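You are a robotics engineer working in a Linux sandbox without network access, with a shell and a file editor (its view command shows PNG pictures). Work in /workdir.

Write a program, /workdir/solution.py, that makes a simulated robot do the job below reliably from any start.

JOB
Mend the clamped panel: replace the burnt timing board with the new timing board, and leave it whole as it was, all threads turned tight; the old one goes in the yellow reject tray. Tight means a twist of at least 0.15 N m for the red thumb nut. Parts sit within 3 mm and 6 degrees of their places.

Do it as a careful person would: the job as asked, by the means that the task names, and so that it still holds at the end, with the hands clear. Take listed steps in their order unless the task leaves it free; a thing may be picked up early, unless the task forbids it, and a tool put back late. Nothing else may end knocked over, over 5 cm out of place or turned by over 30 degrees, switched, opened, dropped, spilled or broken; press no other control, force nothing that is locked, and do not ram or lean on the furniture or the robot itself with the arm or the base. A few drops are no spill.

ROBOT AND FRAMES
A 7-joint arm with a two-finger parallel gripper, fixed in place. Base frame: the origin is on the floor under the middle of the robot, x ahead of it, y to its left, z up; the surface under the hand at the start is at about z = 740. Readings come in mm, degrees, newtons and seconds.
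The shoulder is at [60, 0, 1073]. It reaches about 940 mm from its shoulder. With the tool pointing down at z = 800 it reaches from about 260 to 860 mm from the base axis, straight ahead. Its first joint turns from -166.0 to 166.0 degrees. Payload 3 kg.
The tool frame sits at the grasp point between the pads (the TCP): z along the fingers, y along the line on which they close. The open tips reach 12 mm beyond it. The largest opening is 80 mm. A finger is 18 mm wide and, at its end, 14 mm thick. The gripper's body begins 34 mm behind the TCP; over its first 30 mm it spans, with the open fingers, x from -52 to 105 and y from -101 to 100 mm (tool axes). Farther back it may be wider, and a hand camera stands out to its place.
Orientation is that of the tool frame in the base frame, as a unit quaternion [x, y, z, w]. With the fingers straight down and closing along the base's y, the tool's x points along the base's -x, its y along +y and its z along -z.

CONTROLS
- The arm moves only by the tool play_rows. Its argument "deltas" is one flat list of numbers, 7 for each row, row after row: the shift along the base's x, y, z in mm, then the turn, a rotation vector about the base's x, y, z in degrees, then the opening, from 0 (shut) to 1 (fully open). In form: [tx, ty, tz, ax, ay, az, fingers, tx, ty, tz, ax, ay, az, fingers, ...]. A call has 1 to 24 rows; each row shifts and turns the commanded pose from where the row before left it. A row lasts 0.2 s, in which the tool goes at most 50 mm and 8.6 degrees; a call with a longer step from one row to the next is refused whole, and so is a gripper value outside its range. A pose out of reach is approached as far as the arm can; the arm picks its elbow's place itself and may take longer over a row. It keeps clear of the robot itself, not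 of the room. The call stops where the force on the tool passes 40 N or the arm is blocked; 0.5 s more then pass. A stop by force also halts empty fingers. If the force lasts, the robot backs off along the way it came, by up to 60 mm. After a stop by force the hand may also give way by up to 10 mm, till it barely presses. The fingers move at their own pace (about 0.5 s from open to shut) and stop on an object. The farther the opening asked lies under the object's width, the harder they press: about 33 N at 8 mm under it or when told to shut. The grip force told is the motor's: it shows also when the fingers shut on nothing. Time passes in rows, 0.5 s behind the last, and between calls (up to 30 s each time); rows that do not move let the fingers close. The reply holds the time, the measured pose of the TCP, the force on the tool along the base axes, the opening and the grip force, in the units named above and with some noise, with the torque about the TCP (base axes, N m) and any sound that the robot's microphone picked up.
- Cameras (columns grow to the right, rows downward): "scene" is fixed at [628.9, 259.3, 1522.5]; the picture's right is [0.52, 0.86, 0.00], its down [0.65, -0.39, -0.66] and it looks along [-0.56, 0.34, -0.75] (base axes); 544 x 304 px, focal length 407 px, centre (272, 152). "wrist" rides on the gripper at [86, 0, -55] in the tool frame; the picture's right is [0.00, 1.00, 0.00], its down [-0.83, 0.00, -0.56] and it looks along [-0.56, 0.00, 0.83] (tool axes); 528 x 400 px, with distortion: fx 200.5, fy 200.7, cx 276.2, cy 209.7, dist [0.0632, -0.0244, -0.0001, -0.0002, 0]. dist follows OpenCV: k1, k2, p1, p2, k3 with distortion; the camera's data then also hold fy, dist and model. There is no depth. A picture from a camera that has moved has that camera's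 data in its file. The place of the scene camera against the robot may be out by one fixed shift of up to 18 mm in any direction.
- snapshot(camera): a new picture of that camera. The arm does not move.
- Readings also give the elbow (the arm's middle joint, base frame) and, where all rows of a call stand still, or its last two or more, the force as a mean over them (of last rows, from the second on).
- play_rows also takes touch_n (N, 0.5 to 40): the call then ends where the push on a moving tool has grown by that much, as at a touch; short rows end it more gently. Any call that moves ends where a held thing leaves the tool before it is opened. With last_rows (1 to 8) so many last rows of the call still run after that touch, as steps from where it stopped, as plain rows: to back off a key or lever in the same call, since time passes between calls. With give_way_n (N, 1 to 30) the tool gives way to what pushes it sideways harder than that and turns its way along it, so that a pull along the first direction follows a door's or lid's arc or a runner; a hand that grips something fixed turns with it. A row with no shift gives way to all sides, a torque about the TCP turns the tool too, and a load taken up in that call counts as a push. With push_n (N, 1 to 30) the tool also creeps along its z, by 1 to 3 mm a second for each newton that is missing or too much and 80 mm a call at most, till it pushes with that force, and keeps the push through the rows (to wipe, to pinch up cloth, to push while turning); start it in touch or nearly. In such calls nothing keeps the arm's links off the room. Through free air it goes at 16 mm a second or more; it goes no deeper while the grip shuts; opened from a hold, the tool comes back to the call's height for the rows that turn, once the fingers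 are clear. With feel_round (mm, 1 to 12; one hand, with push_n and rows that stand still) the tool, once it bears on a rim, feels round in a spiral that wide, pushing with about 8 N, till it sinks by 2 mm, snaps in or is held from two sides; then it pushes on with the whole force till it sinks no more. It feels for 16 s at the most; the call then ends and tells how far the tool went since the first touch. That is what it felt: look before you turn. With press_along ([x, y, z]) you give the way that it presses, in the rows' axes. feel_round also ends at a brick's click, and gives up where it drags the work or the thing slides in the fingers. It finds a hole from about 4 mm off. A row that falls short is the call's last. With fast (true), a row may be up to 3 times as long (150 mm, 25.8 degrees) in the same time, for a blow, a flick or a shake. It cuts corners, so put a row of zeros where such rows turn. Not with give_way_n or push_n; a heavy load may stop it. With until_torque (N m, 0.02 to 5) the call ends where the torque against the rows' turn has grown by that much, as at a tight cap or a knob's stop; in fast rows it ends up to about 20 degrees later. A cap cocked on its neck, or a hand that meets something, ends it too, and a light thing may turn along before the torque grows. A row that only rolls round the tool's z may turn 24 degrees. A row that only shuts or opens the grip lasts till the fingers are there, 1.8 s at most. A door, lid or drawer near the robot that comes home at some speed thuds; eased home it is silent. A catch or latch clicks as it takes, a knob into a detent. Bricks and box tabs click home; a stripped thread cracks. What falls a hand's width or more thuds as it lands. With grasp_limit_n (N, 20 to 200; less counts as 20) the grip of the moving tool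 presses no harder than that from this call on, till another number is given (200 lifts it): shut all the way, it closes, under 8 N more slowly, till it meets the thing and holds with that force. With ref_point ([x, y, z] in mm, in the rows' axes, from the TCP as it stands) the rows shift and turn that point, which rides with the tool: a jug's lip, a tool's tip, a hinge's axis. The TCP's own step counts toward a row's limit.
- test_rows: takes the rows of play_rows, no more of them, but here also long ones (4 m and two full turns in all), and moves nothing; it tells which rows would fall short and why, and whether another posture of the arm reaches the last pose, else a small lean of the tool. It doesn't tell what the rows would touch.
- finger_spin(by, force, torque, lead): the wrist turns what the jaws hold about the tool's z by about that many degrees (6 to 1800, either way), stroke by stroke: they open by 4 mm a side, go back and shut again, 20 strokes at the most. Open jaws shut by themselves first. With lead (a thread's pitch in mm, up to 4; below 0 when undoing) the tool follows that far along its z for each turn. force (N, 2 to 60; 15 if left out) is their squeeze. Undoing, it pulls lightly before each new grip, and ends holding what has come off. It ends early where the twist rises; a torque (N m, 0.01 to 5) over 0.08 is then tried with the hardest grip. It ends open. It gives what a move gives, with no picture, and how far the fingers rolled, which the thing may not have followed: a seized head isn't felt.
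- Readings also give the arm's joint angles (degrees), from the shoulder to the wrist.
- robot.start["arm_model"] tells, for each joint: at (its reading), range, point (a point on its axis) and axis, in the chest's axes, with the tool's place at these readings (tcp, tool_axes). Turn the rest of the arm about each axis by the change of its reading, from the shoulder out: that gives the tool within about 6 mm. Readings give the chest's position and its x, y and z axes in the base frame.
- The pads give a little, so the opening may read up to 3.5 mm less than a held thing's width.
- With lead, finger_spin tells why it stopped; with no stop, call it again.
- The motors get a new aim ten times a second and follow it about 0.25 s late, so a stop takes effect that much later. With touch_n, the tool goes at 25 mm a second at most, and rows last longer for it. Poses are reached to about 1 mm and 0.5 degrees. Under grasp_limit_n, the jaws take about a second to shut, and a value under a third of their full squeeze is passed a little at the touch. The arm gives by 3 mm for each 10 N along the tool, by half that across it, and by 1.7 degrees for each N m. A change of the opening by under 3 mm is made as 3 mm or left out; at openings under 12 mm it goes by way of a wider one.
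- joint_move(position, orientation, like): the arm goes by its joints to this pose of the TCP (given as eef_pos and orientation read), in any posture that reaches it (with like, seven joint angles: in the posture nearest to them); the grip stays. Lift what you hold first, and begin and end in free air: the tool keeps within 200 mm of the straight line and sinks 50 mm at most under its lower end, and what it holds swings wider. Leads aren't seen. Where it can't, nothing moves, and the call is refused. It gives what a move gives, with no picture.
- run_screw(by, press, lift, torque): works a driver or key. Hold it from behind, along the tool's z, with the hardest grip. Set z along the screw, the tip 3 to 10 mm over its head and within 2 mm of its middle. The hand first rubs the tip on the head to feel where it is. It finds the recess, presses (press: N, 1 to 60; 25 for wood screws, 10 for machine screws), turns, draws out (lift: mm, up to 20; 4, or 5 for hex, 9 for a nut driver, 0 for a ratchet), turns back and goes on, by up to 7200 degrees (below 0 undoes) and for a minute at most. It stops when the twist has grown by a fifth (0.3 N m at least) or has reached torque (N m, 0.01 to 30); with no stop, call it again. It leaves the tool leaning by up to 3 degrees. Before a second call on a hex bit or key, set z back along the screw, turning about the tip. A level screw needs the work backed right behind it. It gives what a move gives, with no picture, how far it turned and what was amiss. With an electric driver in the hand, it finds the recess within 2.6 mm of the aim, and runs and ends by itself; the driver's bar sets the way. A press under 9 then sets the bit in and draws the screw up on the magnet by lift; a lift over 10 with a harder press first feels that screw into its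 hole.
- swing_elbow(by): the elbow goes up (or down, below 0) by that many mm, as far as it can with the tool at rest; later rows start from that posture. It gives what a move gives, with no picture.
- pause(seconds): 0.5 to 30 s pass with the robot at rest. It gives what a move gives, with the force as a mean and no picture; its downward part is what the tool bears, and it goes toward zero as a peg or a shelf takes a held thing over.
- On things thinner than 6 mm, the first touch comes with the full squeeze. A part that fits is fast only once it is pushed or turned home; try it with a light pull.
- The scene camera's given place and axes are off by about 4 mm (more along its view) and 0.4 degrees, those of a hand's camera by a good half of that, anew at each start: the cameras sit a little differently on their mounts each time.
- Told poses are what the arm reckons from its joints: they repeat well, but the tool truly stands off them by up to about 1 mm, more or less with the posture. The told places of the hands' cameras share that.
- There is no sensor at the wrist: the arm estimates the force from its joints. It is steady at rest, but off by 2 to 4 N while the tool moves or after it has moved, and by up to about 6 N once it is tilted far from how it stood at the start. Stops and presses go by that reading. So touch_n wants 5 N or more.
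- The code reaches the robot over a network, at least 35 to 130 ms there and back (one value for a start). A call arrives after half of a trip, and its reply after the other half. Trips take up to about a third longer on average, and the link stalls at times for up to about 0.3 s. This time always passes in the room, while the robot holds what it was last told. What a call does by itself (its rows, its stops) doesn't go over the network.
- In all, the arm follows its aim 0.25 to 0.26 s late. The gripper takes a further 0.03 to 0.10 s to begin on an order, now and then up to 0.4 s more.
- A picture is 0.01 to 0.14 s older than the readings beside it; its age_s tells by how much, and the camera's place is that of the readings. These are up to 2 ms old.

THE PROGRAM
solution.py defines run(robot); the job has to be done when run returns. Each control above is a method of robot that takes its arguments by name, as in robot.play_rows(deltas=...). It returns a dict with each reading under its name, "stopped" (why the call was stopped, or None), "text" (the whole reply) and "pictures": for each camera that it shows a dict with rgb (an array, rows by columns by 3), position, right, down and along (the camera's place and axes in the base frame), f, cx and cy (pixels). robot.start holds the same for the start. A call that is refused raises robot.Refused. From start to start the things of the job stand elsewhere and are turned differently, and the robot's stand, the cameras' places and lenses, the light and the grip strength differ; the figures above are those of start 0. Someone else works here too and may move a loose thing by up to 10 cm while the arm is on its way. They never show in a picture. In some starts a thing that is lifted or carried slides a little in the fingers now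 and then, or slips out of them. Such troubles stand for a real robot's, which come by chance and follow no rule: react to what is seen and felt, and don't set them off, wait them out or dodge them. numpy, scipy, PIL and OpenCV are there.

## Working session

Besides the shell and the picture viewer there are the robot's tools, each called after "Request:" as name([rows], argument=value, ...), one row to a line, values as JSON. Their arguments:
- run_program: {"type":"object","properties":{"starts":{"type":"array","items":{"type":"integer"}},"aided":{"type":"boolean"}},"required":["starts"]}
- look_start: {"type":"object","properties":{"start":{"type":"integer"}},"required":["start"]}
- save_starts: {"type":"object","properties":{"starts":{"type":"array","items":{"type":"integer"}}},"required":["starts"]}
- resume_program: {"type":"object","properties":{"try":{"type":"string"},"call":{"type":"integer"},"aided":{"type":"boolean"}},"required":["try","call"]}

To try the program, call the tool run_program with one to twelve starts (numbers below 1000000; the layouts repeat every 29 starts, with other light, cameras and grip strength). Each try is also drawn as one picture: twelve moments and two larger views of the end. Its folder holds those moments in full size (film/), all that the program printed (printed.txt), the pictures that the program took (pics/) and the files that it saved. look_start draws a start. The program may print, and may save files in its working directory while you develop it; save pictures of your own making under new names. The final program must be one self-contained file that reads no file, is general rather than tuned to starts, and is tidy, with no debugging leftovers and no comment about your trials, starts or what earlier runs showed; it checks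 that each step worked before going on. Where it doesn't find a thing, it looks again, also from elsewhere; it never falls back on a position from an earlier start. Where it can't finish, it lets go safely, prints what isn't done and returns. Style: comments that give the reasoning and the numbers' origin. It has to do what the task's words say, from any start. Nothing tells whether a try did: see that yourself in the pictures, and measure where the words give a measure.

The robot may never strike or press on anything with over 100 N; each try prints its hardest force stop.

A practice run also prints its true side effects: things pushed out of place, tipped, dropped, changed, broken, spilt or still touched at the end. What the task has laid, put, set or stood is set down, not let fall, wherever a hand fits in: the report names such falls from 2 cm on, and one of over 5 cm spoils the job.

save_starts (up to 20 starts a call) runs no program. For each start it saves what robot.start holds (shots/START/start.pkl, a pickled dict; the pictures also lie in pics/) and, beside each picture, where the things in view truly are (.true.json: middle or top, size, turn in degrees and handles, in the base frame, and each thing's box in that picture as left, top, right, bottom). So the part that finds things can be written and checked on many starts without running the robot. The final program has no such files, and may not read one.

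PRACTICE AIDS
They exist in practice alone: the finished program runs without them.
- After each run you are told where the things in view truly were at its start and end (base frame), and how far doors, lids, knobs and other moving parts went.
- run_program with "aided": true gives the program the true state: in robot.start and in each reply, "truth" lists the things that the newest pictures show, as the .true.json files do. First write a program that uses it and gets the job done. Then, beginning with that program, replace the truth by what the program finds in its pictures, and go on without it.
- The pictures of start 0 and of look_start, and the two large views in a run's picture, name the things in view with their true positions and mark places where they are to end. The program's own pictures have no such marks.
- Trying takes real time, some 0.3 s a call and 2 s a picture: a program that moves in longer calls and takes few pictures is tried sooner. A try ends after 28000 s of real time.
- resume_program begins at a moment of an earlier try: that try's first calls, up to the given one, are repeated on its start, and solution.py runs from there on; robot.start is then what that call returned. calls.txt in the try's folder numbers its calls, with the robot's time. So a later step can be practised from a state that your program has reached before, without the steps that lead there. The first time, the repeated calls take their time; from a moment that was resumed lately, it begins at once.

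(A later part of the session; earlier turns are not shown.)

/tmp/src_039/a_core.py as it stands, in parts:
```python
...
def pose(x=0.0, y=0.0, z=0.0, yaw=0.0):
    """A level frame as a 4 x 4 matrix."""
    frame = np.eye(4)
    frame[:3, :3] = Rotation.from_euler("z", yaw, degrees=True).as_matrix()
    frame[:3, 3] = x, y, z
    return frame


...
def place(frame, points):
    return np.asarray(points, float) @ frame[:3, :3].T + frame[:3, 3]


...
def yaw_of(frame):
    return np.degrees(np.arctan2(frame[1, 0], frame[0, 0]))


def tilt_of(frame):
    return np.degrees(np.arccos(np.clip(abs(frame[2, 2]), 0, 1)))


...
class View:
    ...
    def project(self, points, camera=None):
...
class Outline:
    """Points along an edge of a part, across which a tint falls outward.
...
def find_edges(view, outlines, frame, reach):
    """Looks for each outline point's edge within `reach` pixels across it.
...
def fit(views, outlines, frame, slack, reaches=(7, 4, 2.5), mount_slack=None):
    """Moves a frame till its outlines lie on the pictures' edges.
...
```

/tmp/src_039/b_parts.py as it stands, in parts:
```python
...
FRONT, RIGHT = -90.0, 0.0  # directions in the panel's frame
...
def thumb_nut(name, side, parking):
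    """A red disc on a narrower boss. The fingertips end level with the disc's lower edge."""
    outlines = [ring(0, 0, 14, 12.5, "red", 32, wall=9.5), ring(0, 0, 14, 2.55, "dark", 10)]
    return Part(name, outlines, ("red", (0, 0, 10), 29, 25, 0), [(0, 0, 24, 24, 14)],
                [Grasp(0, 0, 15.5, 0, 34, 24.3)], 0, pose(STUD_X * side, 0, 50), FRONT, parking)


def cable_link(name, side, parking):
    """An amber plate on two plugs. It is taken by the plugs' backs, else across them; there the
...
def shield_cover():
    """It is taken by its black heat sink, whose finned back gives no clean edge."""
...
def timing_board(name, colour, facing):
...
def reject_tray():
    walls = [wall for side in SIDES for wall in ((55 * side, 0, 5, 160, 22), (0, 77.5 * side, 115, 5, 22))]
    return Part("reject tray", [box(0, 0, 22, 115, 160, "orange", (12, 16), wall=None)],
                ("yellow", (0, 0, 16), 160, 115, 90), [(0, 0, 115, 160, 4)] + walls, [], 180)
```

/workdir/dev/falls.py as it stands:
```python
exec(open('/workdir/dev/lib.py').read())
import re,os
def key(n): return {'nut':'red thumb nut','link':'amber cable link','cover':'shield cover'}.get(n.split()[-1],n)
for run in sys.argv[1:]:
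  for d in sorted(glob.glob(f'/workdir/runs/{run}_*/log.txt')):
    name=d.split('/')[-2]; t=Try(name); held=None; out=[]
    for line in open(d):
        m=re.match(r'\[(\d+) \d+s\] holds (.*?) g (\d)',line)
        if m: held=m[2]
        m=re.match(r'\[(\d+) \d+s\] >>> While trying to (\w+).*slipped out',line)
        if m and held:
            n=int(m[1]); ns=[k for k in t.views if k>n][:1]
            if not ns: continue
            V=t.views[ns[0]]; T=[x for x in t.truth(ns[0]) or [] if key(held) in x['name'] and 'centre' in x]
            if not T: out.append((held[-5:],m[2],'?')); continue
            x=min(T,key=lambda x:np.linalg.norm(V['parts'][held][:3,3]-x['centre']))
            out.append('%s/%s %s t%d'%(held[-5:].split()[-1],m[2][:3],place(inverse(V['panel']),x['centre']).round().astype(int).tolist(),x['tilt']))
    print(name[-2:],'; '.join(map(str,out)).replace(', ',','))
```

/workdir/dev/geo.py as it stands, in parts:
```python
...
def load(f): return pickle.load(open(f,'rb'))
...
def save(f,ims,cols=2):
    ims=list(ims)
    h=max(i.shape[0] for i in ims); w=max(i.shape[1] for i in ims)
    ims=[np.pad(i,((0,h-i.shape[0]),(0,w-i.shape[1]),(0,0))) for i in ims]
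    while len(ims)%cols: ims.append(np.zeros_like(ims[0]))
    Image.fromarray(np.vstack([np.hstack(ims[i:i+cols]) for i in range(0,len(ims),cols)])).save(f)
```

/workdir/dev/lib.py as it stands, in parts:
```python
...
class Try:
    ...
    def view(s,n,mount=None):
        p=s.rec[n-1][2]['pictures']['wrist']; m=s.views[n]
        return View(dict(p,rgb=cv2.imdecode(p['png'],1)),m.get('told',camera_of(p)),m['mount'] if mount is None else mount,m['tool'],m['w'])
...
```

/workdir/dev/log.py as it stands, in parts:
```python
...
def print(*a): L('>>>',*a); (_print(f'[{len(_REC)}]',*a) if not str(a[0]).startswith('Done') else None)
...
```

Request:
run_program(starts=[116,117,118,120,122,124], aided=true)

```text
start 116: the program ran to its end; ended at 1061 s after 739 calls; force stops 0; side effects: none; picture: runs/041_start116/film.png
truly, at the start (base frame, mm): new timing board middle [318.0, 466.0, 761.0], turned -12.0 degrees; shield cover middle [80.0, 591.0, 789.0], turned 0.0 degrees; red thumb nut middle [33.0, 613.0, 797.0], turned 0.0 degrees; red thumb nut middle [127.0, 613.0, 797.0], turned 0.0 degrees; yellow reject tray top [320.0, 633.0, 744.0], turned -180.0 degrees; clear lens middle [-138.0, 668.0, 755.0], turned -180.0 degrees
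truly, at the end (base frame, mm): new timing board middle [80.0, 603.0, 775.0], turned 0.0 degrees; shield cover middle [6.0, 455.0, 755.0], turned 0.0 degrees; amber cable link middle [50.0, 573.0, 780.0], turned 0.0 degrees; amber cable link middle [110.0, 573.0, 780.0], turned 1.0 degrees; red thumb nut middle [-19.0, 387.0, 747.0], turned -33.0 degrees; red thumb nut middle [41.0, 388.0, 747.0], turned -44.0 degrees; burnt timing board middle [320.0, 634.0, 747.0], turned 90.0 degrees; yellow reject tray top [320.0, 633.0, 744.0], turned -180.0 degrees; clear lens middle [-138.0, 668.0, 755.0], turned -180.0 degrees; clear lens middle [-138.0, 713.0, 755.0], turned -180.0 degrees; timing board leaflet middle [155.0, 863.0, 873.0], turned 2.0 degrees; yellow reject tray middle [320.0, 633.0, 751.0], turned 0.0 degrees; push rivet middle [-138.0, 758.0, 751.0], turned -180.0 degrees; board rest middle [318.0, 466.0, 749.0], turned -12.0 degrees; corner guide middle [-138.0, 803.0, 760.0], turned 0.0 degrees; push rivet middle [-182.0, 758.0, 751.0], turned -180.0 degrees
truly, parts that move: small brown carton left bottom flap turns from 90 (shut) to 0 (open) degrees: 0 at the start, 0 to 0 on the way, 0 at the end; small brown carton left wall turns from 90 (shut) to 0 (open) degrees: 2 at the start, 2 to 2 on the way, 2 at the end; small brown carton left top flap turns from 90 (shut) to 0 (open) degrees: 0 at the start, 0 to 0 on the way, 0 at the end; small brown carton front bottom flap turns from 90 (shut) to 0 (open) degrees: 0 at the start, 0 to 0 on the way, 0 at the end; small brown carton front top flap turns from 90 (shut) to 0 (open) degrees: 0 at the start, 0 to 0 on the way, 0 at the end; small brown carton back bottom flap turns from 90 (shut) to 0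 (open) degrees: 0 at the start, 0 to 0 on the way, 0 at the end
[235] While trying to reject 0: it slipped out of the fingers.
[322] While trying to reject 1: it slipped out of the fingers.
[392] While trying to reject 2: it slipped out of the fingers.
[483] While trying to reject 3: it slipped out of the fingers.
[521] While trying to fit 0: it slipped out of the fingers.
[572] While trying to fit 1: it slipped out of the fingers.
[621] While trying to fit 2: it slipped out of the fingers.
[671] While trying to fit 3: it slipped out of the fingers.
end

start 117: the program ran to its end; ended at 403 s after 245 calls; force stops 0; side effects: none; picture: runs/041_start117/film.png
truly, at the start (base frame, mm): new timing board middle [563.0, 180.0, 761.0], turned -70.0 degrees; shield cover middle [439.0, 468.0, 789.0], turned -45.0 degrees; red thumb nut middle [421.0, 516.0, 797.0], turned -45.0 degrees; red thumb nut middle [488.0, 450.0, 797.0], turned -45.0 degrees; yellow reject tray top [639.0, 327.0, 744.0], turned 135.0 degrees; board rest middle [563.0, 180.0, 749.0], turned -70.0 degrees; yellow reject tray middle [639.0, 327.0, 751.0], turned -45.0 degrees; small brown carton left bottom flap middle [653.0, 45.0, 748.0], turned to 0.0 degrees (shut 90.0, open 0.0); small brown carton left wall middle [709.0, 101.0, 748.0], turned to 2.0 degrees (shut 90.0, open 0.0); small brown carton front bottom flap middle [675.0, 17.0, 742.0], turned to 0.0 degrees (shut 90.0, open 0.0); small brown carton middle [734.0, 76.0, 742.0], turned -45.0 degrees; small brown carton left top flap middle [766.0, 158.0, 748.0], turned to 0.0 degrees (shut 90.0, open 0.0)
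truly, at the end (base frame, mm): new timing board middle [563.0, 180.0, 761.0], turned -70.0 degrees; shield cover middle [290.0, 423.0, 755.0], turned -45.0 degrees; amber cable link middle [381.0, 325.0, 744.0], turned -45.0 degrees; amber cable link middle [352.0, 353.0, 744.0], turned -45.0 degrees; red thumb nut middle [225.0, 393.0, 747.0], turned -83.0 degrees; red thumb nut middle [266.0, 350.0, 747.0], turned -85.0 degrees; burnt timing board middle [450.0, 477.0, 784.0], turned -48.0 degrees; yellow reject tray top [639.0, 327.0, 744.0], turned 135.0 degrees; timing board leaflet middle [697.0, 566.0, 873.0], turned -46.0 degrees; yellow reject tray middle [639.0, 327.0, 751.0], turned -45.0 degrees; board rest middle [563.0, 180.0, 749.0], turned -70.0 degrees; clear lens middle [339.0, 676.0, 755.0], turned 135.0 degrees; clear lens middle [371.0, 708.0, 755.0], turned 135.0 degrees
truly, parts that move: small brown carton left bottom flap turns from 90 (shut) to 0 (open) degrees: 0 at the start, 0 to 0 on the way, 0 at the end; small brown carton left wall turns from 90 (shut) to 0 (open) degrees: 2 at the start, 2 to 2 on the way, 2 at the end; small brown carton front bottom flap turns from 90 (shut) to 0 (open) degrees: 0 at the start, 0 to 0 on the way, 0 at the end; small brown carton left top flap turns from 90 (shut) to 0 (open) degrees: 0 at the start, 0 to 0 on the way, 0 at the end; small brown carton front top flap turns from 90 (shut) to 0 (open) degrees: 0 at the start, 0 to 0 on the way, 0 at the end
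[234] While trying to reject 0: it slipped out of the fingers.
[245] Stopped: the burnt timing board wasn't found. Not done: reject 0; undo reject 0; reject 1; undo reject 1; reject 2; undo reject 2; reject 3; fit 0; undo fit 0; fit 1; undo fit 1; fit 2; undo fit 2; fit 3; plug in the left cable link; plug in the right cable link.
end

start 118: the program ran to its end; ended at 213 s after 140 calls; force stops 0; side effects: none; picture: runs/041_start118/film.png
truly, at the start (base frame, mm): new timing board middle [647.0, 212.0, 761.0], turned -13.0 degrees; shield cover middle [546.0, 503.0, 789.0], turned -45.0 degrees; red thumb nut middle [528.0, 552.0, 797.0], turned -45.0 degrees; red thumb nut middle [594.0, 485.0, 797.0], turned -45.0 degrees; yellow reject tray top [745.0, 363.0, 744.0], turned 135.0 degrees
truly, at the end (base frame, mm): new timing board middle [647.0, 212.0, 761.0], turned -13.0 degrees; shield cover middle [546.0, 503.0, 789.0], turned -45.0 degrees; red thumb nut middle [528.0, 552.0, 797.0], turned -45.0 degrees; red thumb nut middle [594.0, 485.0, 797.0], turned -45.0 degrees; yellow reject tray top [745.0, 363.0, 744.0], turned 135.0 degrees; clear lens middle [445.0, 711.0, 755.0], turned 135.0 degrees; timing board leaflet middle [800.0, 599.0, 873.0], turned -49.0 degrees; clear lens middle [477.0, 743.0, 755.0], turned 135.0 degrees; yellow reject tray middle [745.0, 363.0, 751.0], turned -45.0 degrees; push rivet middle [509.0, 775.0, 751.0], turned 135.0 degrees; clear lens middle [414.0, 742.0, 755.0], turned 135.0 degrees; clear lens middle [446.0, 774.0, 755.0], turned 135.0 degrees; corner guide middle [541.0, 807.0, 760.0], turned -45.0 degrees; push rivet middle [478.0, 806.0, 751.0], turned 135.0 degrees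; pink parts mat middle [478.0, 806.0, 745.0], turned -45.0 degrees; clear lens middle [383.0, 774.0, 755.0], turned 135.0 degrees
[18] While trying to find the panel and the parts: the cover isn't where it was seen.
[38] While trying to find the panel and the parts: the cover isn't where it was seen.
[58] While trying to find the panel and the parts: the cover isn't where it was seen.
[78] While trying to find the panel and the parts: the cover isn't where it was seen.
[98] While trying to find the panel and the parts: the cover isn't where it was seen.
[118] While trying to find the panel and the parts: the cover isn't where it was seen.
[138] While trying to find the panel and the parts: the cover isn't where it was seen.
[140] Stopped: it went wrong seven times. Not done: find the panel and the parts; take off the right thumb nut; take off the left thumb nut; take off the shield cover; take off the right cable link; take off the left cable link; reject 0; undo reject 0; reject 1; undo reject 1; reject 2; undo reject 2; reject 3; fit 0; undo fit 0; fit 1; undo fit 1; fit 2; undo fit 2; fit 3; plug in the left cable link; plug in the right cable link.
end

start 120: the program ran to its end; ended at 678 s after 439 calls; force stops 0; side effects: none; picture: runs/041_start120/film.png
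truly, at the start (base frame, mm): new timing board middle [175.0, 417.0, 761.0], turned -18.0 degrees; shield cover middle [30.0, 591.0, 789.0], turned 0.0 degrees; amber cable link middle [0.0, 573.0, 780.0], turned 0.0 degrees; amber cable link middle [60.0, 573.0, 780.0], turned 0.0 degrees; red thumb nut middle [-17.0, 613.0, 797.0], turned 0.0 degrees; red thumb nut middle [77.0, 613.0, 797.0], turned 0.0 degrees; burnt timing board middle [30.0, 603.0, 775.0], turned 0.0 degrees; yellow reject tray top [270.0, 633.0, 744.0], turned 180.0 degrees; small brown carton left bottom flap middle [480.0, 443.0, 748.0], turned to 0.0 degrees (shut 90.0, open 0.0); small brown carton left wall middle [480.0, 523.0, 748.0], turned to 2.0 degrees (shut 90.0, open 0.0); small brown carton front bottom flap middle [515.0, 439.0, 742.0], turned to 0.0 degrees (shut 90.0, open 0.0); small brown carton middle [515.0, 523.0, 742.0], turned 0.0 degrees; board rest middle [175.0, 417.0, 749.0], turned -18.0 degrees; small brown carton left top flap middle [480.0, 603.0, 748.0], turned to 0.0 degrees (shut 90.0, open 0.0); yellow reject tray middle [270.0, 633.0, 751.0], turned 0.0 degrees; small brown carton front top flap middle [515.0, 607.0, 742.0], turned to 0.0 degrees (shut 90.0, open 0.0)
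truly, at the end (base frame, mm): new timing board middle [175.0, 417.0, 761.0], turned -18.0 degrees; shield cover middle [-44.0, 454.0, 755.0], turned -1.0 degrees; amber cable link middle [88.0, 449.0, 744.0], turned 0.0 degrees; amber cable link middle [49.0, 449.0, 744.0], turned 0.0 degrees; red thumb nut middle [-70.0, 388.0, 747.0], turned -42.0 degrees; red thumb nut middle [-11.0, 387.0, 747.0], turned -38.0 degrees; burnt timing board middle [96.0, 522.0, 764.0], turned 35.0 degrees; yellow reject tray top [270.0, 633.0, 744.0], turned 180.0 degrees; board rest middle [175.0, 417.0, 749.0], turned -18.0 degrees; yellow reject tray middle [270.0, 633.0, 751.0], turned 0.0 degrees; timing board leaflet middle [122.0, 874.0, 873.0], turned -13.0 degrees; small brown carton left wall middle [480.0, 523.0, 748.0], turned to 2.0 degrees (shut 90.0, open 0.0); small brown carton left bottom flap middle [480.0, 443.0, 748.0], turned to 0.0 degrees (shut 90.0, open 0.0); small brown carton left top flap middle [480.0, 603.0, 748.0], turned to 0.0 degrees (shut 90.0, open 0.0); clear lens middle [-188.0, 668.0, 755.0], turned 180.0 degrees; timing board box middle [465.0, 708.0, 754.0], turned 3.0 degrees
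truly, parts that move: small brown carton left bottom flap turns from 90 (shut) to 0 (open) degrees: 0 at the start, 0 to 0 on the way, 0 at the end; small brown carton left wall turns from 90 (shut) to 0 (open) degrees: 2 at the start, 2 to 2 on the way, 2 at the end; small brown carton front bottom flap turns from 90 (shut) to 0 (open) degrees: 0 at the start, 0 to 0 on the way, 0 at the end; small brown carton left top flap turns from 90 (shut) to 0 (open) degrees: 0 at the start, 0 to 0 on the way, 0 at the end; small brown carton front top flap turns from 90 (shut) to 0 (open) degrees: 0 at the start, 0 to 0 on the way, 0 at the end
[235] While trying to reject 0: it slipped out of the fingers.
[307] While trying to reject 1: it slipped out of the fingers.
[372] While trying to reject 2: it slipped out of the fingers.
[402] While trying to reject 2: the arm didn't get there.
[408] While trying to reject 2: the arm didn't get there.
[414] While trying to reject 2: the arm didn't get there.
[420] While trying to reject 2: the arm didn't get there.
[426] While trying to reject 2: the arm didn't get there.
[432] While trying to reject 2: the arm didn't get there.
[439] Stopped: it went wrong seven times. Not done: reject 2; undo reject 2; reject 3; fit 0; undo fit 0; fit 1; undo fit 1; fit 2; undo fit 2; fit 3; plug in the left cable link; plug in the right cable link.
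end

start 122: the program ran to its end; ended at 775 s after 522 calls; force stops 1, the hardest at 40 N; side effects: none; picture: runs/041_start122/film.png
truly, at the start (base frame, mm): new timing board middle [330.0, 550.0, 761.0], turned -6.0 degrees; shield cover middle [80.0, 691.0, 789.0], turned 0.0 degrees; amber cable link middle [50.0, 673.0, 780.0], turned 0.0 degrees; amber cable link middle [110.0, 673.0, 780.0], turned 0.0 degrees; red thumb nut middle [33.0, 713.0, 797.0], turned 0.0 degrees; red thumb nut middle [127.0, 713.0, 797.0], turned 0.0 degrees; yellow reject tray top [320.0, 733.0, 744.0], turned -180.0 degrees; board rest middle [330.0, 550.0, 749.0], turned -6.0 degrees; yellow reject tray middle [320.0, 733.0, 751.0], turned 0.0 degrees
truly, at the end (base frame, mm): new timing board middle [330.0, 550.0, 761.0], turned -6.0 degrees; shield cover middle [6.0, 555.0, 755.0], turned 0.0 degrees; amber cable link middle [139.0, 549.0, 744.0], turned 0.0 degrees; amber cable link middle [99.0, 547.0, 744.0], turned 0.0 degrees; red thumb nut middle [-19.0, 487.0, 747.0], turned -48.0 degrees; red thumb nut middle [41.0, 487.0, 747.0], turned -46.0 degrees; burnt timing board middle [81.0, 687.0, 778.0], turned 0.0 degrees; yellow reject tray top [320.0, 733.0, 744.0], turned 180.0 degrees; clear lens middle [-138.0, 768.0, 755.0], turned -180.0 degrees; clear lens middle [-138.0, 813.0, 755.0], turned -180.0 degrees; clear lens middle [-182.0, 768.0, 755.0], turned -180.0 degrees; push rivet middle [-138.0, 858.0, 751.0], turned -180.0 degrees; clear lens middle [-182.0, 813.0, 755.0], turned -180.0 degrees; yellow reject tray middle [320.0, 733.0, 751.0], turned 0.0 degrees; clear lens middle [-226.0, 768.0, 755.0], turned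 -180.0 degrees; push rivet middle [-182.0, 858.0, 751.0], turned -180.0 degrees
truly, parts that move: small brown carton left bottom flap turns from 90 (shut) to 0 (open) degrees: 0 at the start, 0 to 0 on the way, 0 at the end; small brown carton left wall turns from 90 (shut) to 0 (open) degrees: 2 at the start, 2 to 2 on the way, 2 at the end; small brown carton left top flap turns from 90 (shut) to 0 (open) degrees: 0 at the start, 0 to 0 on the way, 0 at the end; small brown carton front top flap turns from 90 (shut) to 0 (open) degrees: 0 at the start, 0 to 0 on the way, 0 at the end; small brown carton front bottom flap turns from 90 (shut) to 0 (open) degrees: 0 at the start, 0 to 0 on the way, 0 at the end
[235] While trying to reject 0: it slipped out of the fingers.
[331] While trying to reject 1: it slipped out of the fingers.
[411] While trying to reject 2: it slipped out of the fingers.
[428] While trying to reject 2: the fingers came down on something.
[443] While trying to reject 2: the fingers came down on something.
[460] While trying to reject 2: the fingers came down on something.
[481] While trying to reject 2: the fingers came down on something.
[502] While trying to reject 2: the fingers came down on something.
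[520] While trying to reject 2: the fingers came down on something.
[522] Stopped: it went wrong seven times. Not done: reject 2; undo reject 2; reject 3; fit 0; undo fit 0; fit 1; undo fit 1; fit 2; undo fit 2; fit 3; plug in the left cable link; plug in the right cable link.
end

start 124: the program ran to its end; ended at 1180 s after 802 calls; force stops 0; side effects: none; picture: runs/041_start124/film.png
truly, at the start (base frame, mm): new timing board middle [298.0, 551.0, 761.0], turned 2.0 degrees; shield cover middle [30.0, 641.0, 789.0], turned 0.0 degrees; red thumb nut middle [-17.0, 663.0, 797.0], turned 0.0 degrees; red thumb nut middle [77.0, 663.0, 797.0], turned 0.0 degrees; yellow reject tray top [270.0, 683.0, 744.0], turned -180.0 degrees; small brown carton left bottom flap middle [480.0, 493.0, 748.0], turned to 0.0 degrees (shut 90.0, open 0.0); small brown carton front bottom flap middle [515.0, 489.0, 742.0], turned to 0.0 degrees (shut 90.0, open 0.0); board rest middle [298.0, 551.0, 749.0], turned 2.0 degrees; small brown carton left wall middle [480.0, 573.0, 748.0], turned to 2.0 degrees (shut 90.0, open 0.0)
truly, at the end (base frame, mm): new timing board middle [30.0, 652.0, 775.0], turned 0.0 degrees; shield cover middle [-45.0, 504.0, 755.0], turned 0.0 degrees; amber cable link middle [0.0, 623.0, 780.0], turned 0.0 degrees; amber cable link middle [60.0, 623.0, 780.0], turned 0.0 degrees; red thumb nut middle [-71.0, 437.0, 747.0], turned -31.0 degrees; red thumb nut middle [-11.0, 437.0, 747.0], turned -52.0 degrees; burnt timing board middle [271.0, 685.0, 747.0], turned 90.0 degrees; yellow reject tray top [273.0, 684.0, 744.0], turned -180.0 degrees; clear lens middle [-188.0, 718.0, 755.0], turned -180.0 degrees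; clear lens middle [-188.0, 763.0, 755.0], turned -180.0 degrees; yellow reject tray middle [273.0, 684.0, 751.0], turned 0.0 degrees; push rivet middle [-188.0, 808.0, 751.0], turned -180.0 degrees; timing board leaflet middle [124.0, 941.0, 873.0], turned 13.0 degrees; board rest middle [299.0, 551.0, 749.0], turned 2.0 degrees; corner guide middle [-188.0, 853.0, 760.0], turned 0.0 degrees; push rivet middle [-232.0, 808.0, 751.0], turned -180.0 degrees
truly, parts that move: small brown carton left bottom flap turns from 90 (shut) to 0 (open) degrees: 0 at the start, 0 to 0 on the way, 0 at the end; small brown carton front bottom flap turns from 90 (shut) to 0 (open) degrees: 0 at the start, 0 to 0 on the way, 0 at the end; small brown carton left wall turns from 90 (shut) to 0 (open) degrees: 2 at the start, 2 to 2 on the way, 2 at the end; small brown carton left top flap turns from 90 (shut) to 0 (open) degrees: 0 at the start, 0 to 0 on the way, 0 at the end; small brown carton front top flap turns from 90 (shut) to 0 (open) degrees: 0 at the start, 0 to 0 on the way, 0 at the end; small brown carton back wall turns from 90 (shut) to 0 (open) degrees: 178 at the start, 178 to 178 on the way, 178 at the end
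[230] While trying to reject 0: it slipped out of the fingers.
[319] While trying to reject 1: it slipped out of the fingers.
[404] While trying to reject 2: it slipped out of the fingers.
[493] While trying to reject 3: it slipped out of the fingers.
[533] While trying to fit 0: it slipped out of the fingers.
[597] While trying to fit 1: it slipped out of the fingers.
[628] While trying to fit 1: it slipped out of the fingers.
[678] While trying to fit 2: it slipped out of the fingers.
[733] While trying to fit 3: it slipped out of the fingers.
end
```

```bash
cd /workdir && sed 's/  */ /g' runs/041_start118/log.txt | head -16 | cut -c1-230; cat dev/show.py | head -30; cat dev/lib.py
```

```text
[1 2s] posture True [289.4, 385.3, 1091.1] [58.4, -18.1, 0.8, 135.2, 0.2, 62.7, -0.2] [49.1, -15.9, 1399.1] None
[5 7s] fit 1 n 12 orange d [ 4.2 2.63 -7.35 0.23 -0.13 0.11] q 0.95
[15 19s] fit 6 n 12 orange d [-0.77 -1.92 -0.48 -0.16 0.1 0.23] q 0.91
[18 28s] feel short 8.4 p [552.4 509.8 817.6] F [-1.4, 1.2, -0.6]
[18 28s] >>> While trying to find the panel and the parts: the cover isn't where it was seen.
[21 33s] posture True [372.0, 322.1, 1090.8] [44.8, -18.1, 1.0, 135.2, 0.5, 62.8, -0.2] [45.1, -12.9, 1398.9] None
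[25 38s] fit 1 n 12 orange d [ 4.32 3.03 -7.97 0.06 -0.05 -0.05] q 0.98
[35 50s] fit 6 n 12 orange d [-0.47 0.09 0.08 -0.03 0.11 0.25] q 0.87
[38 58s] feel short 8.4 p [551.4 510.1 817.5] F [-1.8, 0.8, -0.6]
[38 58s] >>> While trying to find the panel and the parts: the cover isn't where it was seen.
[41 64s] posture True [371.2, 322.7, 1091.3] [44.6, -18.0, 1.3, 135.0, 0.5, 63.0, -0.3] [45.1, -12.0, 1398.9] None
[45 68s] fit 1 n 12 orange d [ 4.3 2.79 -8.05 0.1 0.07 0.1 ] q 0.95
[55 80s] fit 6 n 12 orange d [ 0.51 -0.29 0.68 -0.05 -0.09 -0.14] q 0.89
[58 88s] feel short 7.8 p [551.9 509.8 817.4] F [-1.4, 0.0, 0.6]
[58 88s] >>> While trying to find the panel and the parts: the cover isn't where it was seen.
[61 94s] posture True [371.2, 322.4, 1091.3] [44.1, -18.0, 1.9, 135.0, 0.4, 63.1, -0.4] [44.0, -10.9, 1398.9] None
exec(open('/workdir/dev/lib.py').read())
# show.py try from to [scale cols]
t=Try(sys.argv[1]); ns=t.between(int(sys.argv[2]),int(sys.argv[3])); sc=float(sys.argv[4]) if len(sys.argv)>4 else .75
ims=[]
for n in ns:
    im=cv2.resize((255*(t.view(n).rgb/255)**.8).astype(np.uint8),None,fx=sc,fy=sc,interpolation=cv2.INTER_AREA if sc<1 else cv2.INTER_CUBIC); cv2.putText(im,str(n),(4,16),0,.6,(0,255,0),2); ims.append(im)
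save('pics/m.png',ims,int(sys.argv[5]) if len(sys.argv)>5 else 4)
import sys,pickle,json,glob
sys.path.insert(0,'/workdir/dev')
from PIL import Image
for f in sorted(glob.glob('/workdir/src/*.py')): exec(compile(open(f).read(),f,'exec'))
def ld(f):
    if f.endswith('.pkl'): return pickle.load(open(f,'rb'))
    d=json.load(open(f[:-4]+'.json')); d['rgb']=np.array(Image.open(f).convert('RGB')); return d
TC=np.eye(4); 
_a=np.radians(34.1)
TC[:3]=np.column_stack([[0,1,0],[-np.cos(_a),0,-np.sin(_a)],[-np.sin(_a),0,np.cos(_a)],[86,0,-55]])
def mkview(f,mount=np.zeros(6),w=80):
    d=ld(f); c=camera_of(d); return View(d,c,mount,c@inverse(TC),w)
def draw(v,items,sc=2,crop=None,label=''):
    im=cv2.resize((255*(v.rgb/255)**0.75).astype(np.uint8),None,fx=sc,fy=sc,interpolation=cv2.INTER_CUBIC)
    cs,_=cv2.findContours(cv2.resize(1-v.clear,None,fx=sc,fy=sc,interpolation=0),cv2.RETR_LIST,cv2.CHAIN_APPROX_SIMPLE); cv2.drawContours(im,cs,-1,(255,255,0),1)
    for outl,fr in items:
        eye=place(inverse(fr),v.camera[:3,3])
        for o in outl:
            p=o.points.copy(); fa=np.sum((eye-p)*o.normals,1)>0
            if o.wall: p[fa,2]-=o.wall
            if o.wall is None: p=p[~fa]
            for u in v.project(place(fr,p)).clip(-99,3000): cv2.circle(im,tuple(np.round(((u+.5)*sc-.5)*16).astype(int).tolist()),14,(0,255,0),-1,cv2.LINE_AA,4)
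    if crop: im=np.ascontiguousarray(im[int(crop[1]*sc):int(crop[3]*sc),int(crop[0]*sc):int(crop[2]*sc)])
    cv2.putText(im,label,(4,14),0,0.5,(255,255,255),1)
    return im
from geo import save
np.set_printoptions(precision=2,suppress=True,linewidth=200)
class Try:
    def __init__(s,name):
        d=pickle.load(open(f'/workdir/runs/{name}/rec.pkl','rb')); s.rec=d['rec']; s.views=d['views']; s.start=d['start']
    def view(s,n,mount=None):
        p=s.rec[n-1][2]['pictures']['wrist']; m=s.views[n]
        return View(dict(p,rgb=cv2.imdecode(p['png'],1)),m.get('told',camera_of(p)),m['mount'] if mount is None else mount,m['tool'],m['w'])
    def truth(s,n): return s.rec[n-1][2].get('truth')
    def between(s,a,b): return [n for n in s.views if a<=n<=b]
```

```bash
cd /workdir && python - <<'E'
import glob,re,numpy as np
D={}
for f in sorted(glob.glob('runs/0[2-4]*/log.txt')):
    t=open(f).read(); m=re.search(r'feel short (-?[\d.]+) p \[([^\]]*)\]',t); k=re.search(r'mount \[([^\]]*)\]',t)
    if m: D[f.split('start')[1].split('/')[0]]=(float(m[1]),float(m[2].split()[2]),[float(x) for x in k[1].split()] if k else None)
e=np.array([v[0] for v in D.values()]); print(len(e),e.mean(),e.std()); print(np.sort(e)); z=np.array([v[1] for v in D.values()]); print(z.min(),z.max(),z.mean())
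M=np.array([v[2] for v in D.values() if v[2]]); print(M.std(0).round(2),abs(M).max(0))
E
grep -n -i "740\|bench\b" /dev/null; python - <<'E'
import pickle,glob,json
zs=set()
for f in glob.glob('/workdir/shots/*/pics/*scene.true.json')[:200]:
    for t in json.load(open(f)) if isinstance(json.load(open(f)),list) else json.load(open(f)).get('things',[]):
        if t['name']=='shield cover': zs.add(round(t['centre'][2]))
print(zs)
E
```

```text
57 1.0912280701754387 2.2917304196621924
[-3.7 -3.3 -2.4 -2.3 -2.1 -1.7 -1.5 -1.3 -1.2 -1.  -0.9 -0.7 -0.6 -0.5
 -0.4 -0.3 -0.  -0.  -0.   0.1  0.3  0.5  0.5  0.6  0.7  0.7  0.8  0.8
  0.9  0.9  0.9  1.   1.1  1.4  1.5  1.6  1.7  1.7  1.9  2.   2.   2.2
  2.2  2.2  2.3  3.   3.1  3.2  3.7  3.7  4.   4.2  4.6  4.9  5.3  5.5
  8.4]
814.5 818.4 817.3508771929825
[1.35 1.55 2.48 0.13 0.19 0.2 ] [3.37 3.94 6.58 0.37 0.68 0.51]
{789}
```

```bash
cd /workdir && cat > dev/audit.py <<'E'
import glob,re,sys,pickle,collections,numpy as np
D=collections.defaultdict(list)
def nums(s): return [float(x) for x in re.findall(r'-?\d+\.?\d*(?:e-?\d+)?',s)]
for f in sorted(sum([glob.glob(f'/workdir/runs/{r}_*/log.txt') for r in sys.argv[1:]],[])):
    name=f.split('/')[-2].replace('_start','/'); L=open(f).read().split('\n'); step=[]; 
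    for l in L:
        if '>>> Done:' not in l: step.append(l); continue
        s=l.split('Done: ')[1]; lines,step=step,[]
        if any('>>> While' in x or 'INJECT' in x for x in lines): continue
        s=re.sub(r'(left|right|the|thumb|timing|cable|shield) | \d','',s)[:16]
        k=collections.Counter()
        def add(kind,v): k[kind]+=1; D[(s,kind+str(min(k[kind],3)))].append((v,name))
        for i,x in enumerate(lines):
            if m:=re.search(r'feel short (\S+)',x): add('feel',float(m[1]))
            if m:=re.search(r'holds .* g (\d) (touch)? *tilt \d+ w (\S+)',x): add('w g'+m[1]+' ',float(m[3]))
            if m:=re.search(r'doubt (\S+)',x): add('doubt',float(m[1]))
            if m:=re.search(r'fit (\d) n .* q (\S+)',x):
                nx=lines[i+1] if i+1<len(lines) else ''
                if m[1]=='6': add('q survey',float(m[2]))
                elif 'located' in nx: add('q loc',float(m[2]))
                elif 'hold check' in nx or 'holds' in nx: add('q held',float(m[2]))
                elif 'fit 2 n' in lines[i-1]: add('q second',float(m[2]))
for k in sorted(D):
    v=sorted(D[k]); a=np.array([x[0] for x in v])
    if len(a)<5: continue
    print('%-17s%-10s n%-4d %6.2f +-%5.2f  lo %s hi %s'%(*k,len(a),a.mean(),a.std(),a[:2].round(2),a[-2:].round(2)))
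E
python dev/audit.py 030 031 032 033 034 035 036 037 038 040 041
```

```text
find panel and p feel1      n27     0.24 +- 1.83  lo [-3.3 -2.3] hi [4.  4.9]
find panel and p q survey1  n27     0.88 +- 0.02  lo [0.85 0.85] hi [0.91 0.92]
lay burnt board  q loc3     n5      0.76 +- 0.38  lo [0.   0.91] hi [0.96 1.  ]
plug in link     doubt1     n28     0.66 +- 0.32  lo [0.2 0.2] hi [1.2 1.6]
plug in link     feel1      n28    -0.07 +- 0.34  lo [-0.8 -0.7] hi [0.6 0.6]
plug in link     feel2      n28     0.11 +- 0.72  lo [-1.6 -1.3] hi [1.1 1.6]
plug in link     q held1    n28     0.73 +- 0.17  lo [0.42 0.5 ] hi [0.96 1.  ]
plug in link     q held2    n28     0.81 +- 0.12  lo [0.48 0.54] hi [1. 1.]
plug in link     q loc1     n28     0.92 +- 0.04  lo [0.82 0.85] hi [1. 1.]
plug in link     q loc2     n28     0.93 +- 0.05  lo [0.82 0.85] hi [1. 1.]
plug in link     q second1  n20     0.91 +- 0.03  lo [0.85 0.88] hi [0.95 0.97]
plug in link     w g0 1     n18    30.05 +- 0.27  lo [29.  29.9] hi [30.2 30.2]
take off cover   feel1      n23    -0.03 +- 0.33  lo [-0.5 -0.4] hi [0.6 0.7]
take off cover   feel2      n23     0.20 +- 0.22  lo [-0.2 -0.1] hi [0.6 0.6]
take off cover   q held1    n23     0.71 +- 0.04  lo [0.64 0.64] hi [0.78 0.78]
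take off cover   q loc1     n23     0.60 +- 0.03  lo [0.57 0.57] hi [0.65 0.69]
take off cover   q second1  n17     0.79 +- 0.04  lo [0.73 0.74] hi [0.85 0.86]
take off cover   w g0 1     n17    29.64 +- 0.11  lo [29.4 29.5] hi [29.8 29.8]
take off link    feel1      n60    -0.01 +- 0.29  lo [-0.8 -0.7] hi [0.5 0.5]
take off link    feel2      n60    -0.50 +- 0.73  lo [-2.1 -2. ] hi [1.5 2. ]
take off link    q held1    n60     0.87 +- 0.09  lo [0.58 0.67] hi [1. 1.]
take off link    q loc1     n60     0.92 +- 0.06  lo [0.75 0.78] hi [1. 1.]
take off link    q second1  n34     0.91 +- 0.06  lo [0.75 0.8 ] hi [1. 1.]
take off link    w g0 1     n34    30.17 +- 0.14  lo [29.9 29.9] hi [30.4 30.4]
take off nut     feel1      n66    -0.05 +- 0.39  lo [-1.  -0.9] hi [0.7 0.8]
take off nut     feel2      n66    -0.11 +- 0.48  lo [-0.9 -0.8] hi [0.6 2.4]
take off nut     q held1    n66     0.82 +- 0.09  lo [0.49 0.62] hi [0.97 1.  ]
take off nut     w g0 1     n33    24.92 +- 0.25  lo [24.1 24.4] hi [25.2 25.3]
tighten nut      doubt1     n10     0.47 +- 0.37  lo [0.1 0.1] hi [0.8 1.4]
tighten nut      feel1      n10     0.27 +- 0.33  lo [-0.3  0. ] hi [0.7 0.8]
tighten nut      feel2      n10    -0.83 +- 0.60  lo [-1.9 -1.4] hi [ 0. -0.]
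tighten nut      q held1    n10     0.54 +- 0.22  lo [0.   0.44] hi [0.79 0.82]
tighten nut      q held2    n10     0.76 +- 0.10  lo [0.62 0.65] hi [0.89 0.92]
tighten nut      q loc1     n10     0.68 +- 0.06  lo [0.6  0.62] hi [0.74 0.76]
undo fit         feel1      n24    -0.51 +- 0.28  lo [-1.1 -1. ] hi [-0.   0.1]
undo fit         feel2      n24     0.01 +- 0.36  lo [-0.5 -0.4] hi [0.2 1.4]
undo fit         q held1    n24     0.67 +- 0.07  lo [0.5  0.54] hi [0.77 0.77]
undo fit         q loc1     n24     0.91 +- 0.03  lo [0.86 0.86] hi [0.94 0.95]
undo fit         q second1  n24     0.78 +- 0.07  lo [0.62 0.65] hi [0.86 0.88]
undo fit         w g1 1     n24    30.81 +- 0.13  lo [30.7 30.7] hi [31. 31.]
undo reject      doubt1     n32     0.00 +- 0.00  lo [0. 0.] hi [0. 0.]
undo reject      doubt2     n29     0.00 +- 0.00  lo [0. 0.] hi [0. 0.]
undo reject      doubt3     n59     0.00 +- 0.00  lo [0. 0.] hi [0. 0.]
undo reject      feel1      n32    -0.55 +- 0.33  lo [-1.1 -1.1] hi [0. 0.]
undo reject      feel2      n32    25.88 +- 8.28  lo [0.1 0.1] hi [29.5 29.7]
undo reject      feel3      n88    20.07 +-13.52  lo [0.1 0.3] hi [30.5 30.8]
undo reject      q held1    n32     0.86 +- 0.06  lo [0.74 0.74] hi [0.95 0.97]
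undo reject      q held2    n32     0.72 +- 0.07  lo [0.54 0.59] hi [0.84 0.86]
undo reject      q held3    n88     0.70 +- 0.06  lo [0.59 0.59] hi [0.81 0.86]
undo reject      q loc1     n32     0.96 +- 0.03  lo [0.88 0.91] hi [1. 1.]
undo reject      q loc2     n32     0.90 +- 0.04  lo [0.79 0.81] hi [0.95 0.95]
undo reject      q second1  n32     0.93 +- 0.04  lo [0.85 0.86] hi [0.98 0.99]
undo reject      w g1 1     n32    30.81 +- 0.11  lo [30.7 30.7] hi [31. 31.]
```

```bash
cd /workdir && cat > dev/cov.py <<'E'
exec(open('/workdir/dev/lib.py').read())
import re,collections
def mk(name):
    if 'nut' in name: return thumb_nut(name,1,(0,0))
    if 'link' in name: return cable_link(name,1,(0,0))
    if 'cover' in name: return shield_cover()
    if 'tray' in name: return reject_tray()
    return timing_board(name,'green' if 'burnt' in name else 'blue',FRONT)
def met(view,outlines,frame):
    out=[]
    for o in outlines:
        row=[]
        for p,n in zip(o.points,o.normals):
            P,A,E,W,ex=find_edges(view,[Outline([p],[n],o.tint,o.wall,o.weight)],frame,2.5)
            row.append(np.nan if not ex else 0 if not len(P) else float(abs(np.sum(view.project(place(frame,P))*A,1)-E)[0]<1))
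        out.append(row)
    return out
if __name__=='__main__':
  want=sys.argv[1]; S=collections.defaultdict(list); Q=collections.defaultdict(list)
  for f in sorted(sum([glob.glob(f'/workdir/runs/{r}_*/log.txt') for r in sys.argv[2:]],[])):
    name=f.split('/')[-2]; t=None
    for l in open(f):
        m=re.match(r'\[(\d+) \d+s\] located (.*?) \[([^\]]*)\]',l)
        if not m or want not in m[2]: continue
        x,y,z,yaw,tilt=map(float,m[3].split())
        if tilt>6: continue
        t=t or Try(name); n=int(m[1]); v=t.view(n); P=mk(m[2]); g=t.views[n]['panel']@pose(x,y,z,yaw)
        fr,q,_=fit([v],P.outlines,g,(2,2,1.5,3,3,3),(4,2.5))
        key='bench' if z<8 else 'home'
        S[key].append(met(v,P.outlines,fr)); Q[key].append((q,name,n))
  for k in S:
    q=np.array([x[0] for x in Q[k]]); print(k,len(q),q.mean().round(2),q.std().round(2),sorted(Q[k])[:3])
    for i in range(len(S[k][0])):
        A=np.array([s[i] for s in S[k]]); print('  ',i,' '.join('-' if np.isnan(c).mean()>.7 else '%d'%min(9,10*np.nanmean(c)) for c in A.T))
E
python dev/cov.py cover 02[5-9] 03[0-8] 04[01] 2>&1 | cut -c1-200;  python dev/cov.py nut 02[5-9] 03[0-8] 04[01] 2>&1 | cut -c1-200
```

```text
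home 92 0.62 0.05 [(np.float64(0.5), '034_start61', 197), (np.float64(0.5138888888888888), '034_start60', 366), (np.float64(0.5416666666666666), '028_start11', 175)]
   0 9 9 9 9 9 9 9 9 9 9 9 9 8 9 7 7 8 8
   1 7 6 6 5 4 3 0 6 6 6 4 5 4 4 3 4 1 0 2 2 0 9 8 7 6 7 7 7 7 7 6 6 7 6
   2 0 2 3 8 9 8 8 5 1 1
   3 8 8 6 4 4 0 0 1 4 7
bench 33 0.77 0.05 [(np.float64(0.6666666666666666), '027_start12', 313), (np.float64(0.6666666666666666), '034_start60', 351), (np.float64(0.6805555555555556), '027_start17', 314)]
   0 9 9 9 9 9 9 8 9 9 9 9 9 9 9 8 7 9 9
   1 8 8 8 8 7 8 8 6 6 5 7 7 8 8 9 9 9 9 9 8 9 9 9 9 0 1 1 1 1 1 0 0 0 0
   2 7 8 9 8 9 7 8 7 7 8
   3 9 9 9 9 9 9 6 5 8 9
bench 57 0.7 0.04 [(np.float64(0.6190476190476191), '028_start42', 327), (np.float64(0.6190476190476191), '034_start60', 384), (np.float64(0.6428571428571429), '027_start12', 333)]
   0 2 1 1 1 1 1 6 9 8 9 8 8 9 9 9 9 8 8 8 8 8 8 8 9 8 8 6 1 1 1 1 2
   1 9 9 9 9 9 9 9 9 9 9
home 6 0.73 0.08 [(np.float64(0.6190476190476191), '034_start67', 365), (np.float64(0.6666666666666666), '034_start66', 104), (np.float64(0.6666666666666666), '034_start67', 451)]
   0 9 9 9 9 9 6 9 8 9 6 3 1 3 5 6 8 6 8 5 3 1 3 3 6 9 9 8 9 9 8 9 9
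   1 9 9 8 9 9 9 9 8 9 8
```

```bash
cd /workdir && python dev/falls.py 041; grep -v "      fit" runs/041_start120/log.txt | sed 's/  */ /g' | awk -F'[][ ]' '$2>=370 && $2<=409' | cut -c1-200; echo; grep -v "      fit" runs/041_start122/log.txt | sed 's/  */ /g' | awk -F'[][ ]' '$2>=409 && $2<=461' | cut -c1-200
```

```text
16 board/rej [124,-26,26] t22; board/rej [2,-97,20] t37; board/rej [0,-69,34] t27; board/rej [129,-35,24] t22; board/fit [103,-83,30] t15; board/fit [69,-90,24] t23; board/fit [236,-147,21] t0; board/fit [123,-89,29] t15
17 board/rej [2,-7,44] t105
18 
20 board/rej [140,18,24] t1; board/rej [3,-97,19] t28; board/rej [23,-70,32] t26
22 board/rej [57,-45,39] t5; board/rej [-3,-20,37] t6; board/rej [1,-25,38] t29
24 board/rej [1,-70,32] t26; board/rej [1,-47,39] t0; board/rej [119,-9,22] t0; board/rej [-1,-9,34] t0; board/fit [131,-50,24] t21; board/fit [131,-47,24] t21; board/fit [-3,-17,42] t30; board/fit [269,-114,20] t0; board/fit [268,-113,20] t0
[371 572s] INJECT burnt timing board
[372 575s] . {} p [56.8, 548.8, 796.8] F [1.6, 2.0, -0.8] Tz 0.14 w 0.0 injected drop [] 
[372 575s] >>> While trying to reject 2: it slipped out of the fingers.
[377 581s] located burnt timing board [ 23.21 -59.66 35.33 0.34 25.79] | est-true [-0.15 0.19 0.81] true yaw 0.0 tilt 26
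[379 584s] located reject tray [240.12 20.25 -0.01 -0.14 0.12] | est-true [-0.19 -0.06 0.36] true yaw 0.0 tilt 0
[381 590s] located burnt timing board [ 23.75 -59.61 35.01 -0. 25.43] | est-true [0.34 0.22 0.55] true yaw 0.0 tilt 26
[390 608s] settled [ 0.3 -0.6 -0.4 -0.1 -0. 0.2] j3 8.0
[391 611s] feel short -0.7 p [ 83.3 522.5 775.4] F [1.1, 1.6, 2.4]
[394 613s] holds burnt timing board g 2 touch tilt 26 w 30.8 in [ 28.2 -30. 12.9] sight [ 28.2 -30. 12.9 89.6 0.4] TRUE in hand [ 17.9 -30.2 10.5] yaw -90 tilt 26
[397 619s] . {} p [251.1, 601.8, 795.9] F [0.5, 0.4, 0.0] Tz 0.02 w 30.8 [] OUT OF REACH
[398 620s] . {} p [251.2, 600.8, 808.1] F [2.7, 2.3, -0.6] Tz 0.05 w 30.8 [] OUT OF REACH
[399 623s] . {} p [246.3, 586.6, 795.3] F [1.4, 1.2, 2.0] Tz 0.12 w 30.8 [] OUT OF REACH
[400 624s] . {} p [245.7, 585.3, 806.8] F [1.2, 1.0, 1.4] Tz 0.01 w 30.8 [] OUT OF REACH
[401 625s] . {} p [246.0, 584.9, 806.8] F [1.5, 0.9, 1.6] Tz 0.05 w 30.8 [] OUT OF REACH
[402 626s] . {} p [245.4, 583.6, 818.4] F [1.2, 0.7, 0.8] Tz 0.05 w 30.8 [] OUT OF REACH
[402 626s] >>> While trying to reject 2: the arm didn't get there.
[403 628s] . {} p [204.5, 564.0, 841.8] F [2.0, 3.2, 0.3] Tz 0.26 w 30.8 [] OUT OF REACH
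[404 629s] . {} p [204.0, 562.6, 852.9] F [1.9, 2.4, 1.3] Tz 0.23 w 30.8 [] OUT OF REACH
[405 630s] . {} p [199.3, 560.4, 856.5] F [2.8, 1.2, 2.0] Tz 0.26 w 30.8 [] OUT OF REACH
[406 631s] . {} p [198.5, 559.0, 867.7] F [1.9, 1.0, 0.9] Tz 0.14 w 30.8 [] OUT OF REACH
[407 633s] . {} p [194.6, 556.3, 870.6] F [0.8, 1.4, 0.0] Tz 0.12 w 30.8 [] OUT OF REACH
[408 634s] . {} p [193.9, 554.5, 881.2] F [0.5, 1.3, -0.1] Tz 0.1 w 30.8 [] OUT OF REACH
[408 634s] >>> While trying to reject 2: the arm didn't get there.
[409 635s] . {} p [190.1, 551.7, 883.2] F [1.4, 1.1, -1.2] Tz 0.11 w 30.8 [] OUT OF REACH

[409 588s] holds burnt timing board g 1 touch tilt 0 w 30.9 in [-26.6 -30.1 12.5] sight [-26.6 -30.1 12.5 -90.7 1.6] TRUE in hand [-17.9 -30.1 9.5] yaw 89 tilt 0
[410 590s] INJECT burnt timing board
[411 593s] . {} p [49.9, 635.5, 802.8] F [-1.7, 1.7, -1.8] Tz -0.06 w 0.0 injected drop [] 
[411 593s] >>> While trying to reject 2: it slipped out of the fingers.
[416 603s] located burnt timing board [ 0.81 -15.39 40.7 0.03 30.24] | est-true [ 0.19 -0.09 -0.66] true yaw 0.0 tilt 29
[418 606s] located reject tray [239.62 20.19 -0.26 -0.08 0.23] | est-true [-0.06 -0.31 -0.86] true yaw 0.0 tilt 0
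[420 612s] located burnt timing board [ 0.3 -14.97 41.17 -0.06 29.29] | est-true [-0.33 0.28 -0.02] true yaw 0.0 tilt 29
[427 620s] settled [-1.5 0.4 0.9 0.2 -0.5 -0.1] j3 36.5
[428 622s] feel short 7.0 p [ 50.7 660.7 787. ] F [-0.6, 2.1, -2.3]
[428 622s] >>> While trying to reject 2: the fingers came down on something.
[433 629s] located burnt timing board [ 0.41 -14.97 40.68 -0.06 28.78] | est-true [-0.21 0.26 -0.42] true yaw 0.0 tilt 29
[435 635s] located reject tray [239.5 19.8 -0.64 0.02 0.05] | est-true [-0.19 -0.67 -1.23] true yaw 0.0 tilt 0
[437 641s] located burnt timing board [ 0.37 -14.83 40.92 0.01 28.73] | est-true [-0.24 0.39 -0.17] true yaw 0.0 tilt 29
[442 653s] settled [ 0.5 -0. -0.1 0. -0.3 -0.1] j3 73.0
[443 654s] feel short 5.8 p [110.8 663.9 786.3] F [-0.8, 1.1, 0.0]
[443 654s] >>> While trying to reject 2: the fingers came down on something.
[448 660s] located burnt timing board [ -0.39 -15.21 40.75 0.15 29.85] | est-true [-0.98 0.07 -0.54] true yaw 0.0 tilt 29
[450 664s] located reject tray [238.69 19.86 -0.39 -0.03 0.1 ] | est-true [-1.02 -0.61 -0.99] true yaw 0.0 tilt 0
[452 669s] located burnt timing board [ -0.11 -14.82 41.06 0.11 29.29] | est-true [-0.71 0.43 -0.13] true yaw 0.0 tilt 29
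[459 678s] settled [-1.6 0.6 2. 0.1 -0.1 0.2] j3 64.1
[460 679s] feel short 8.3 p [109.6 659.6 787.2] F [-0.2, -5.8, 4.0]
[460 679s] >>> While trying to reject 2: the fingers came down on something.
```

```bash
cd /workdir && python - <<'E'
exec(open('/workdir/dev/lib.py').read())
t=Try('041_start120'); print(t.start['arm_model']['range'])
for i in range(389,404):
    n,k,r=t.rec[i]; d=np.array(k.get('deltas',[0]*7)).reshape(-1,7)
    T=pose(*r['eef_pos']); T[:3,:3]=Rotation.from_quat(r['orientation']).as_matrix()
    print(i+1,n[:4],len(d),d[:,:6].sum(0).round(),'yaw %.0f tilt %.0f'%(yaw_of(T),tilt_of(T)),np.round(r['joint angles']).astype(int).tolist())
print(t.rec[396][2]['text'][:500])
t=Try('041_start122')
for i in (405,421,422,423,424,425,426,427,441,459):
    n,k,r=t.rec[i]; d=np.array(k.get('deltas',[0]*7)).reshape(-1,7)
    T=pose(*r['eef_pos']); T[:3,:3]=Rotation.from_quat(r['orientation']).as_matrix()
    print(i+1,n[:4],len(d),d[:,:6].sum(0).round(),'yaw %.0f tilt %.0f'%(yaw_of(T),tilt_of(T)),np.round(r['joint angles']).astype(int).tolist())
E
python dev/show.py 041_start122 416 423 0.6 4; cp pics/m.png pics/m1.png; python dev/show.py 041_start117 230 245 0.6 4; python -c "
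from PIL import Image
a,b=Image.open('/workdir/pics/m1.png'),Image.open('/workdir/pics/m.png'); c=Image.new('RGB',(max(a.width,b.width),a.height+b.height)); c.paste(a,(0,0)); c.paste(b,(0,a.height)); c.save('/workdir/pics/m.png')"
```

```text
[[-164.0, 164.0], [-99.0, 99.0], [-164.0, 164.0], [6.0, 174.0], [-164.0, 164.0], [-33.0, 179.0], [-209.0, 119.0]]
390 play 1 [ 0. -0. -0.  0.  0.  0.] yaw 90 tilt 26 [72, 32, 8, 121, -143, -2, -49]
391 play 8 [  0.   5. -11.   0.   0.   0.] yaw 90 tilt 26 [72, 34, 8, 120, -143, -2, -49]
392 play 1 [ 0. -0.  0.  0.  0.  0.] yaw 90 tilt 26 [72, 34, 8, 120, -143, -2, -49]
393 play 1 [0. 0. 0. 0. 0. 0.] yaw 90 tilt 26 [72, 34, 8, 120, -143, -2, -49]Traceback (most recent call last):
  File "<stdin>", line 5, in <module>
KeyError: 'eef_pos'
```

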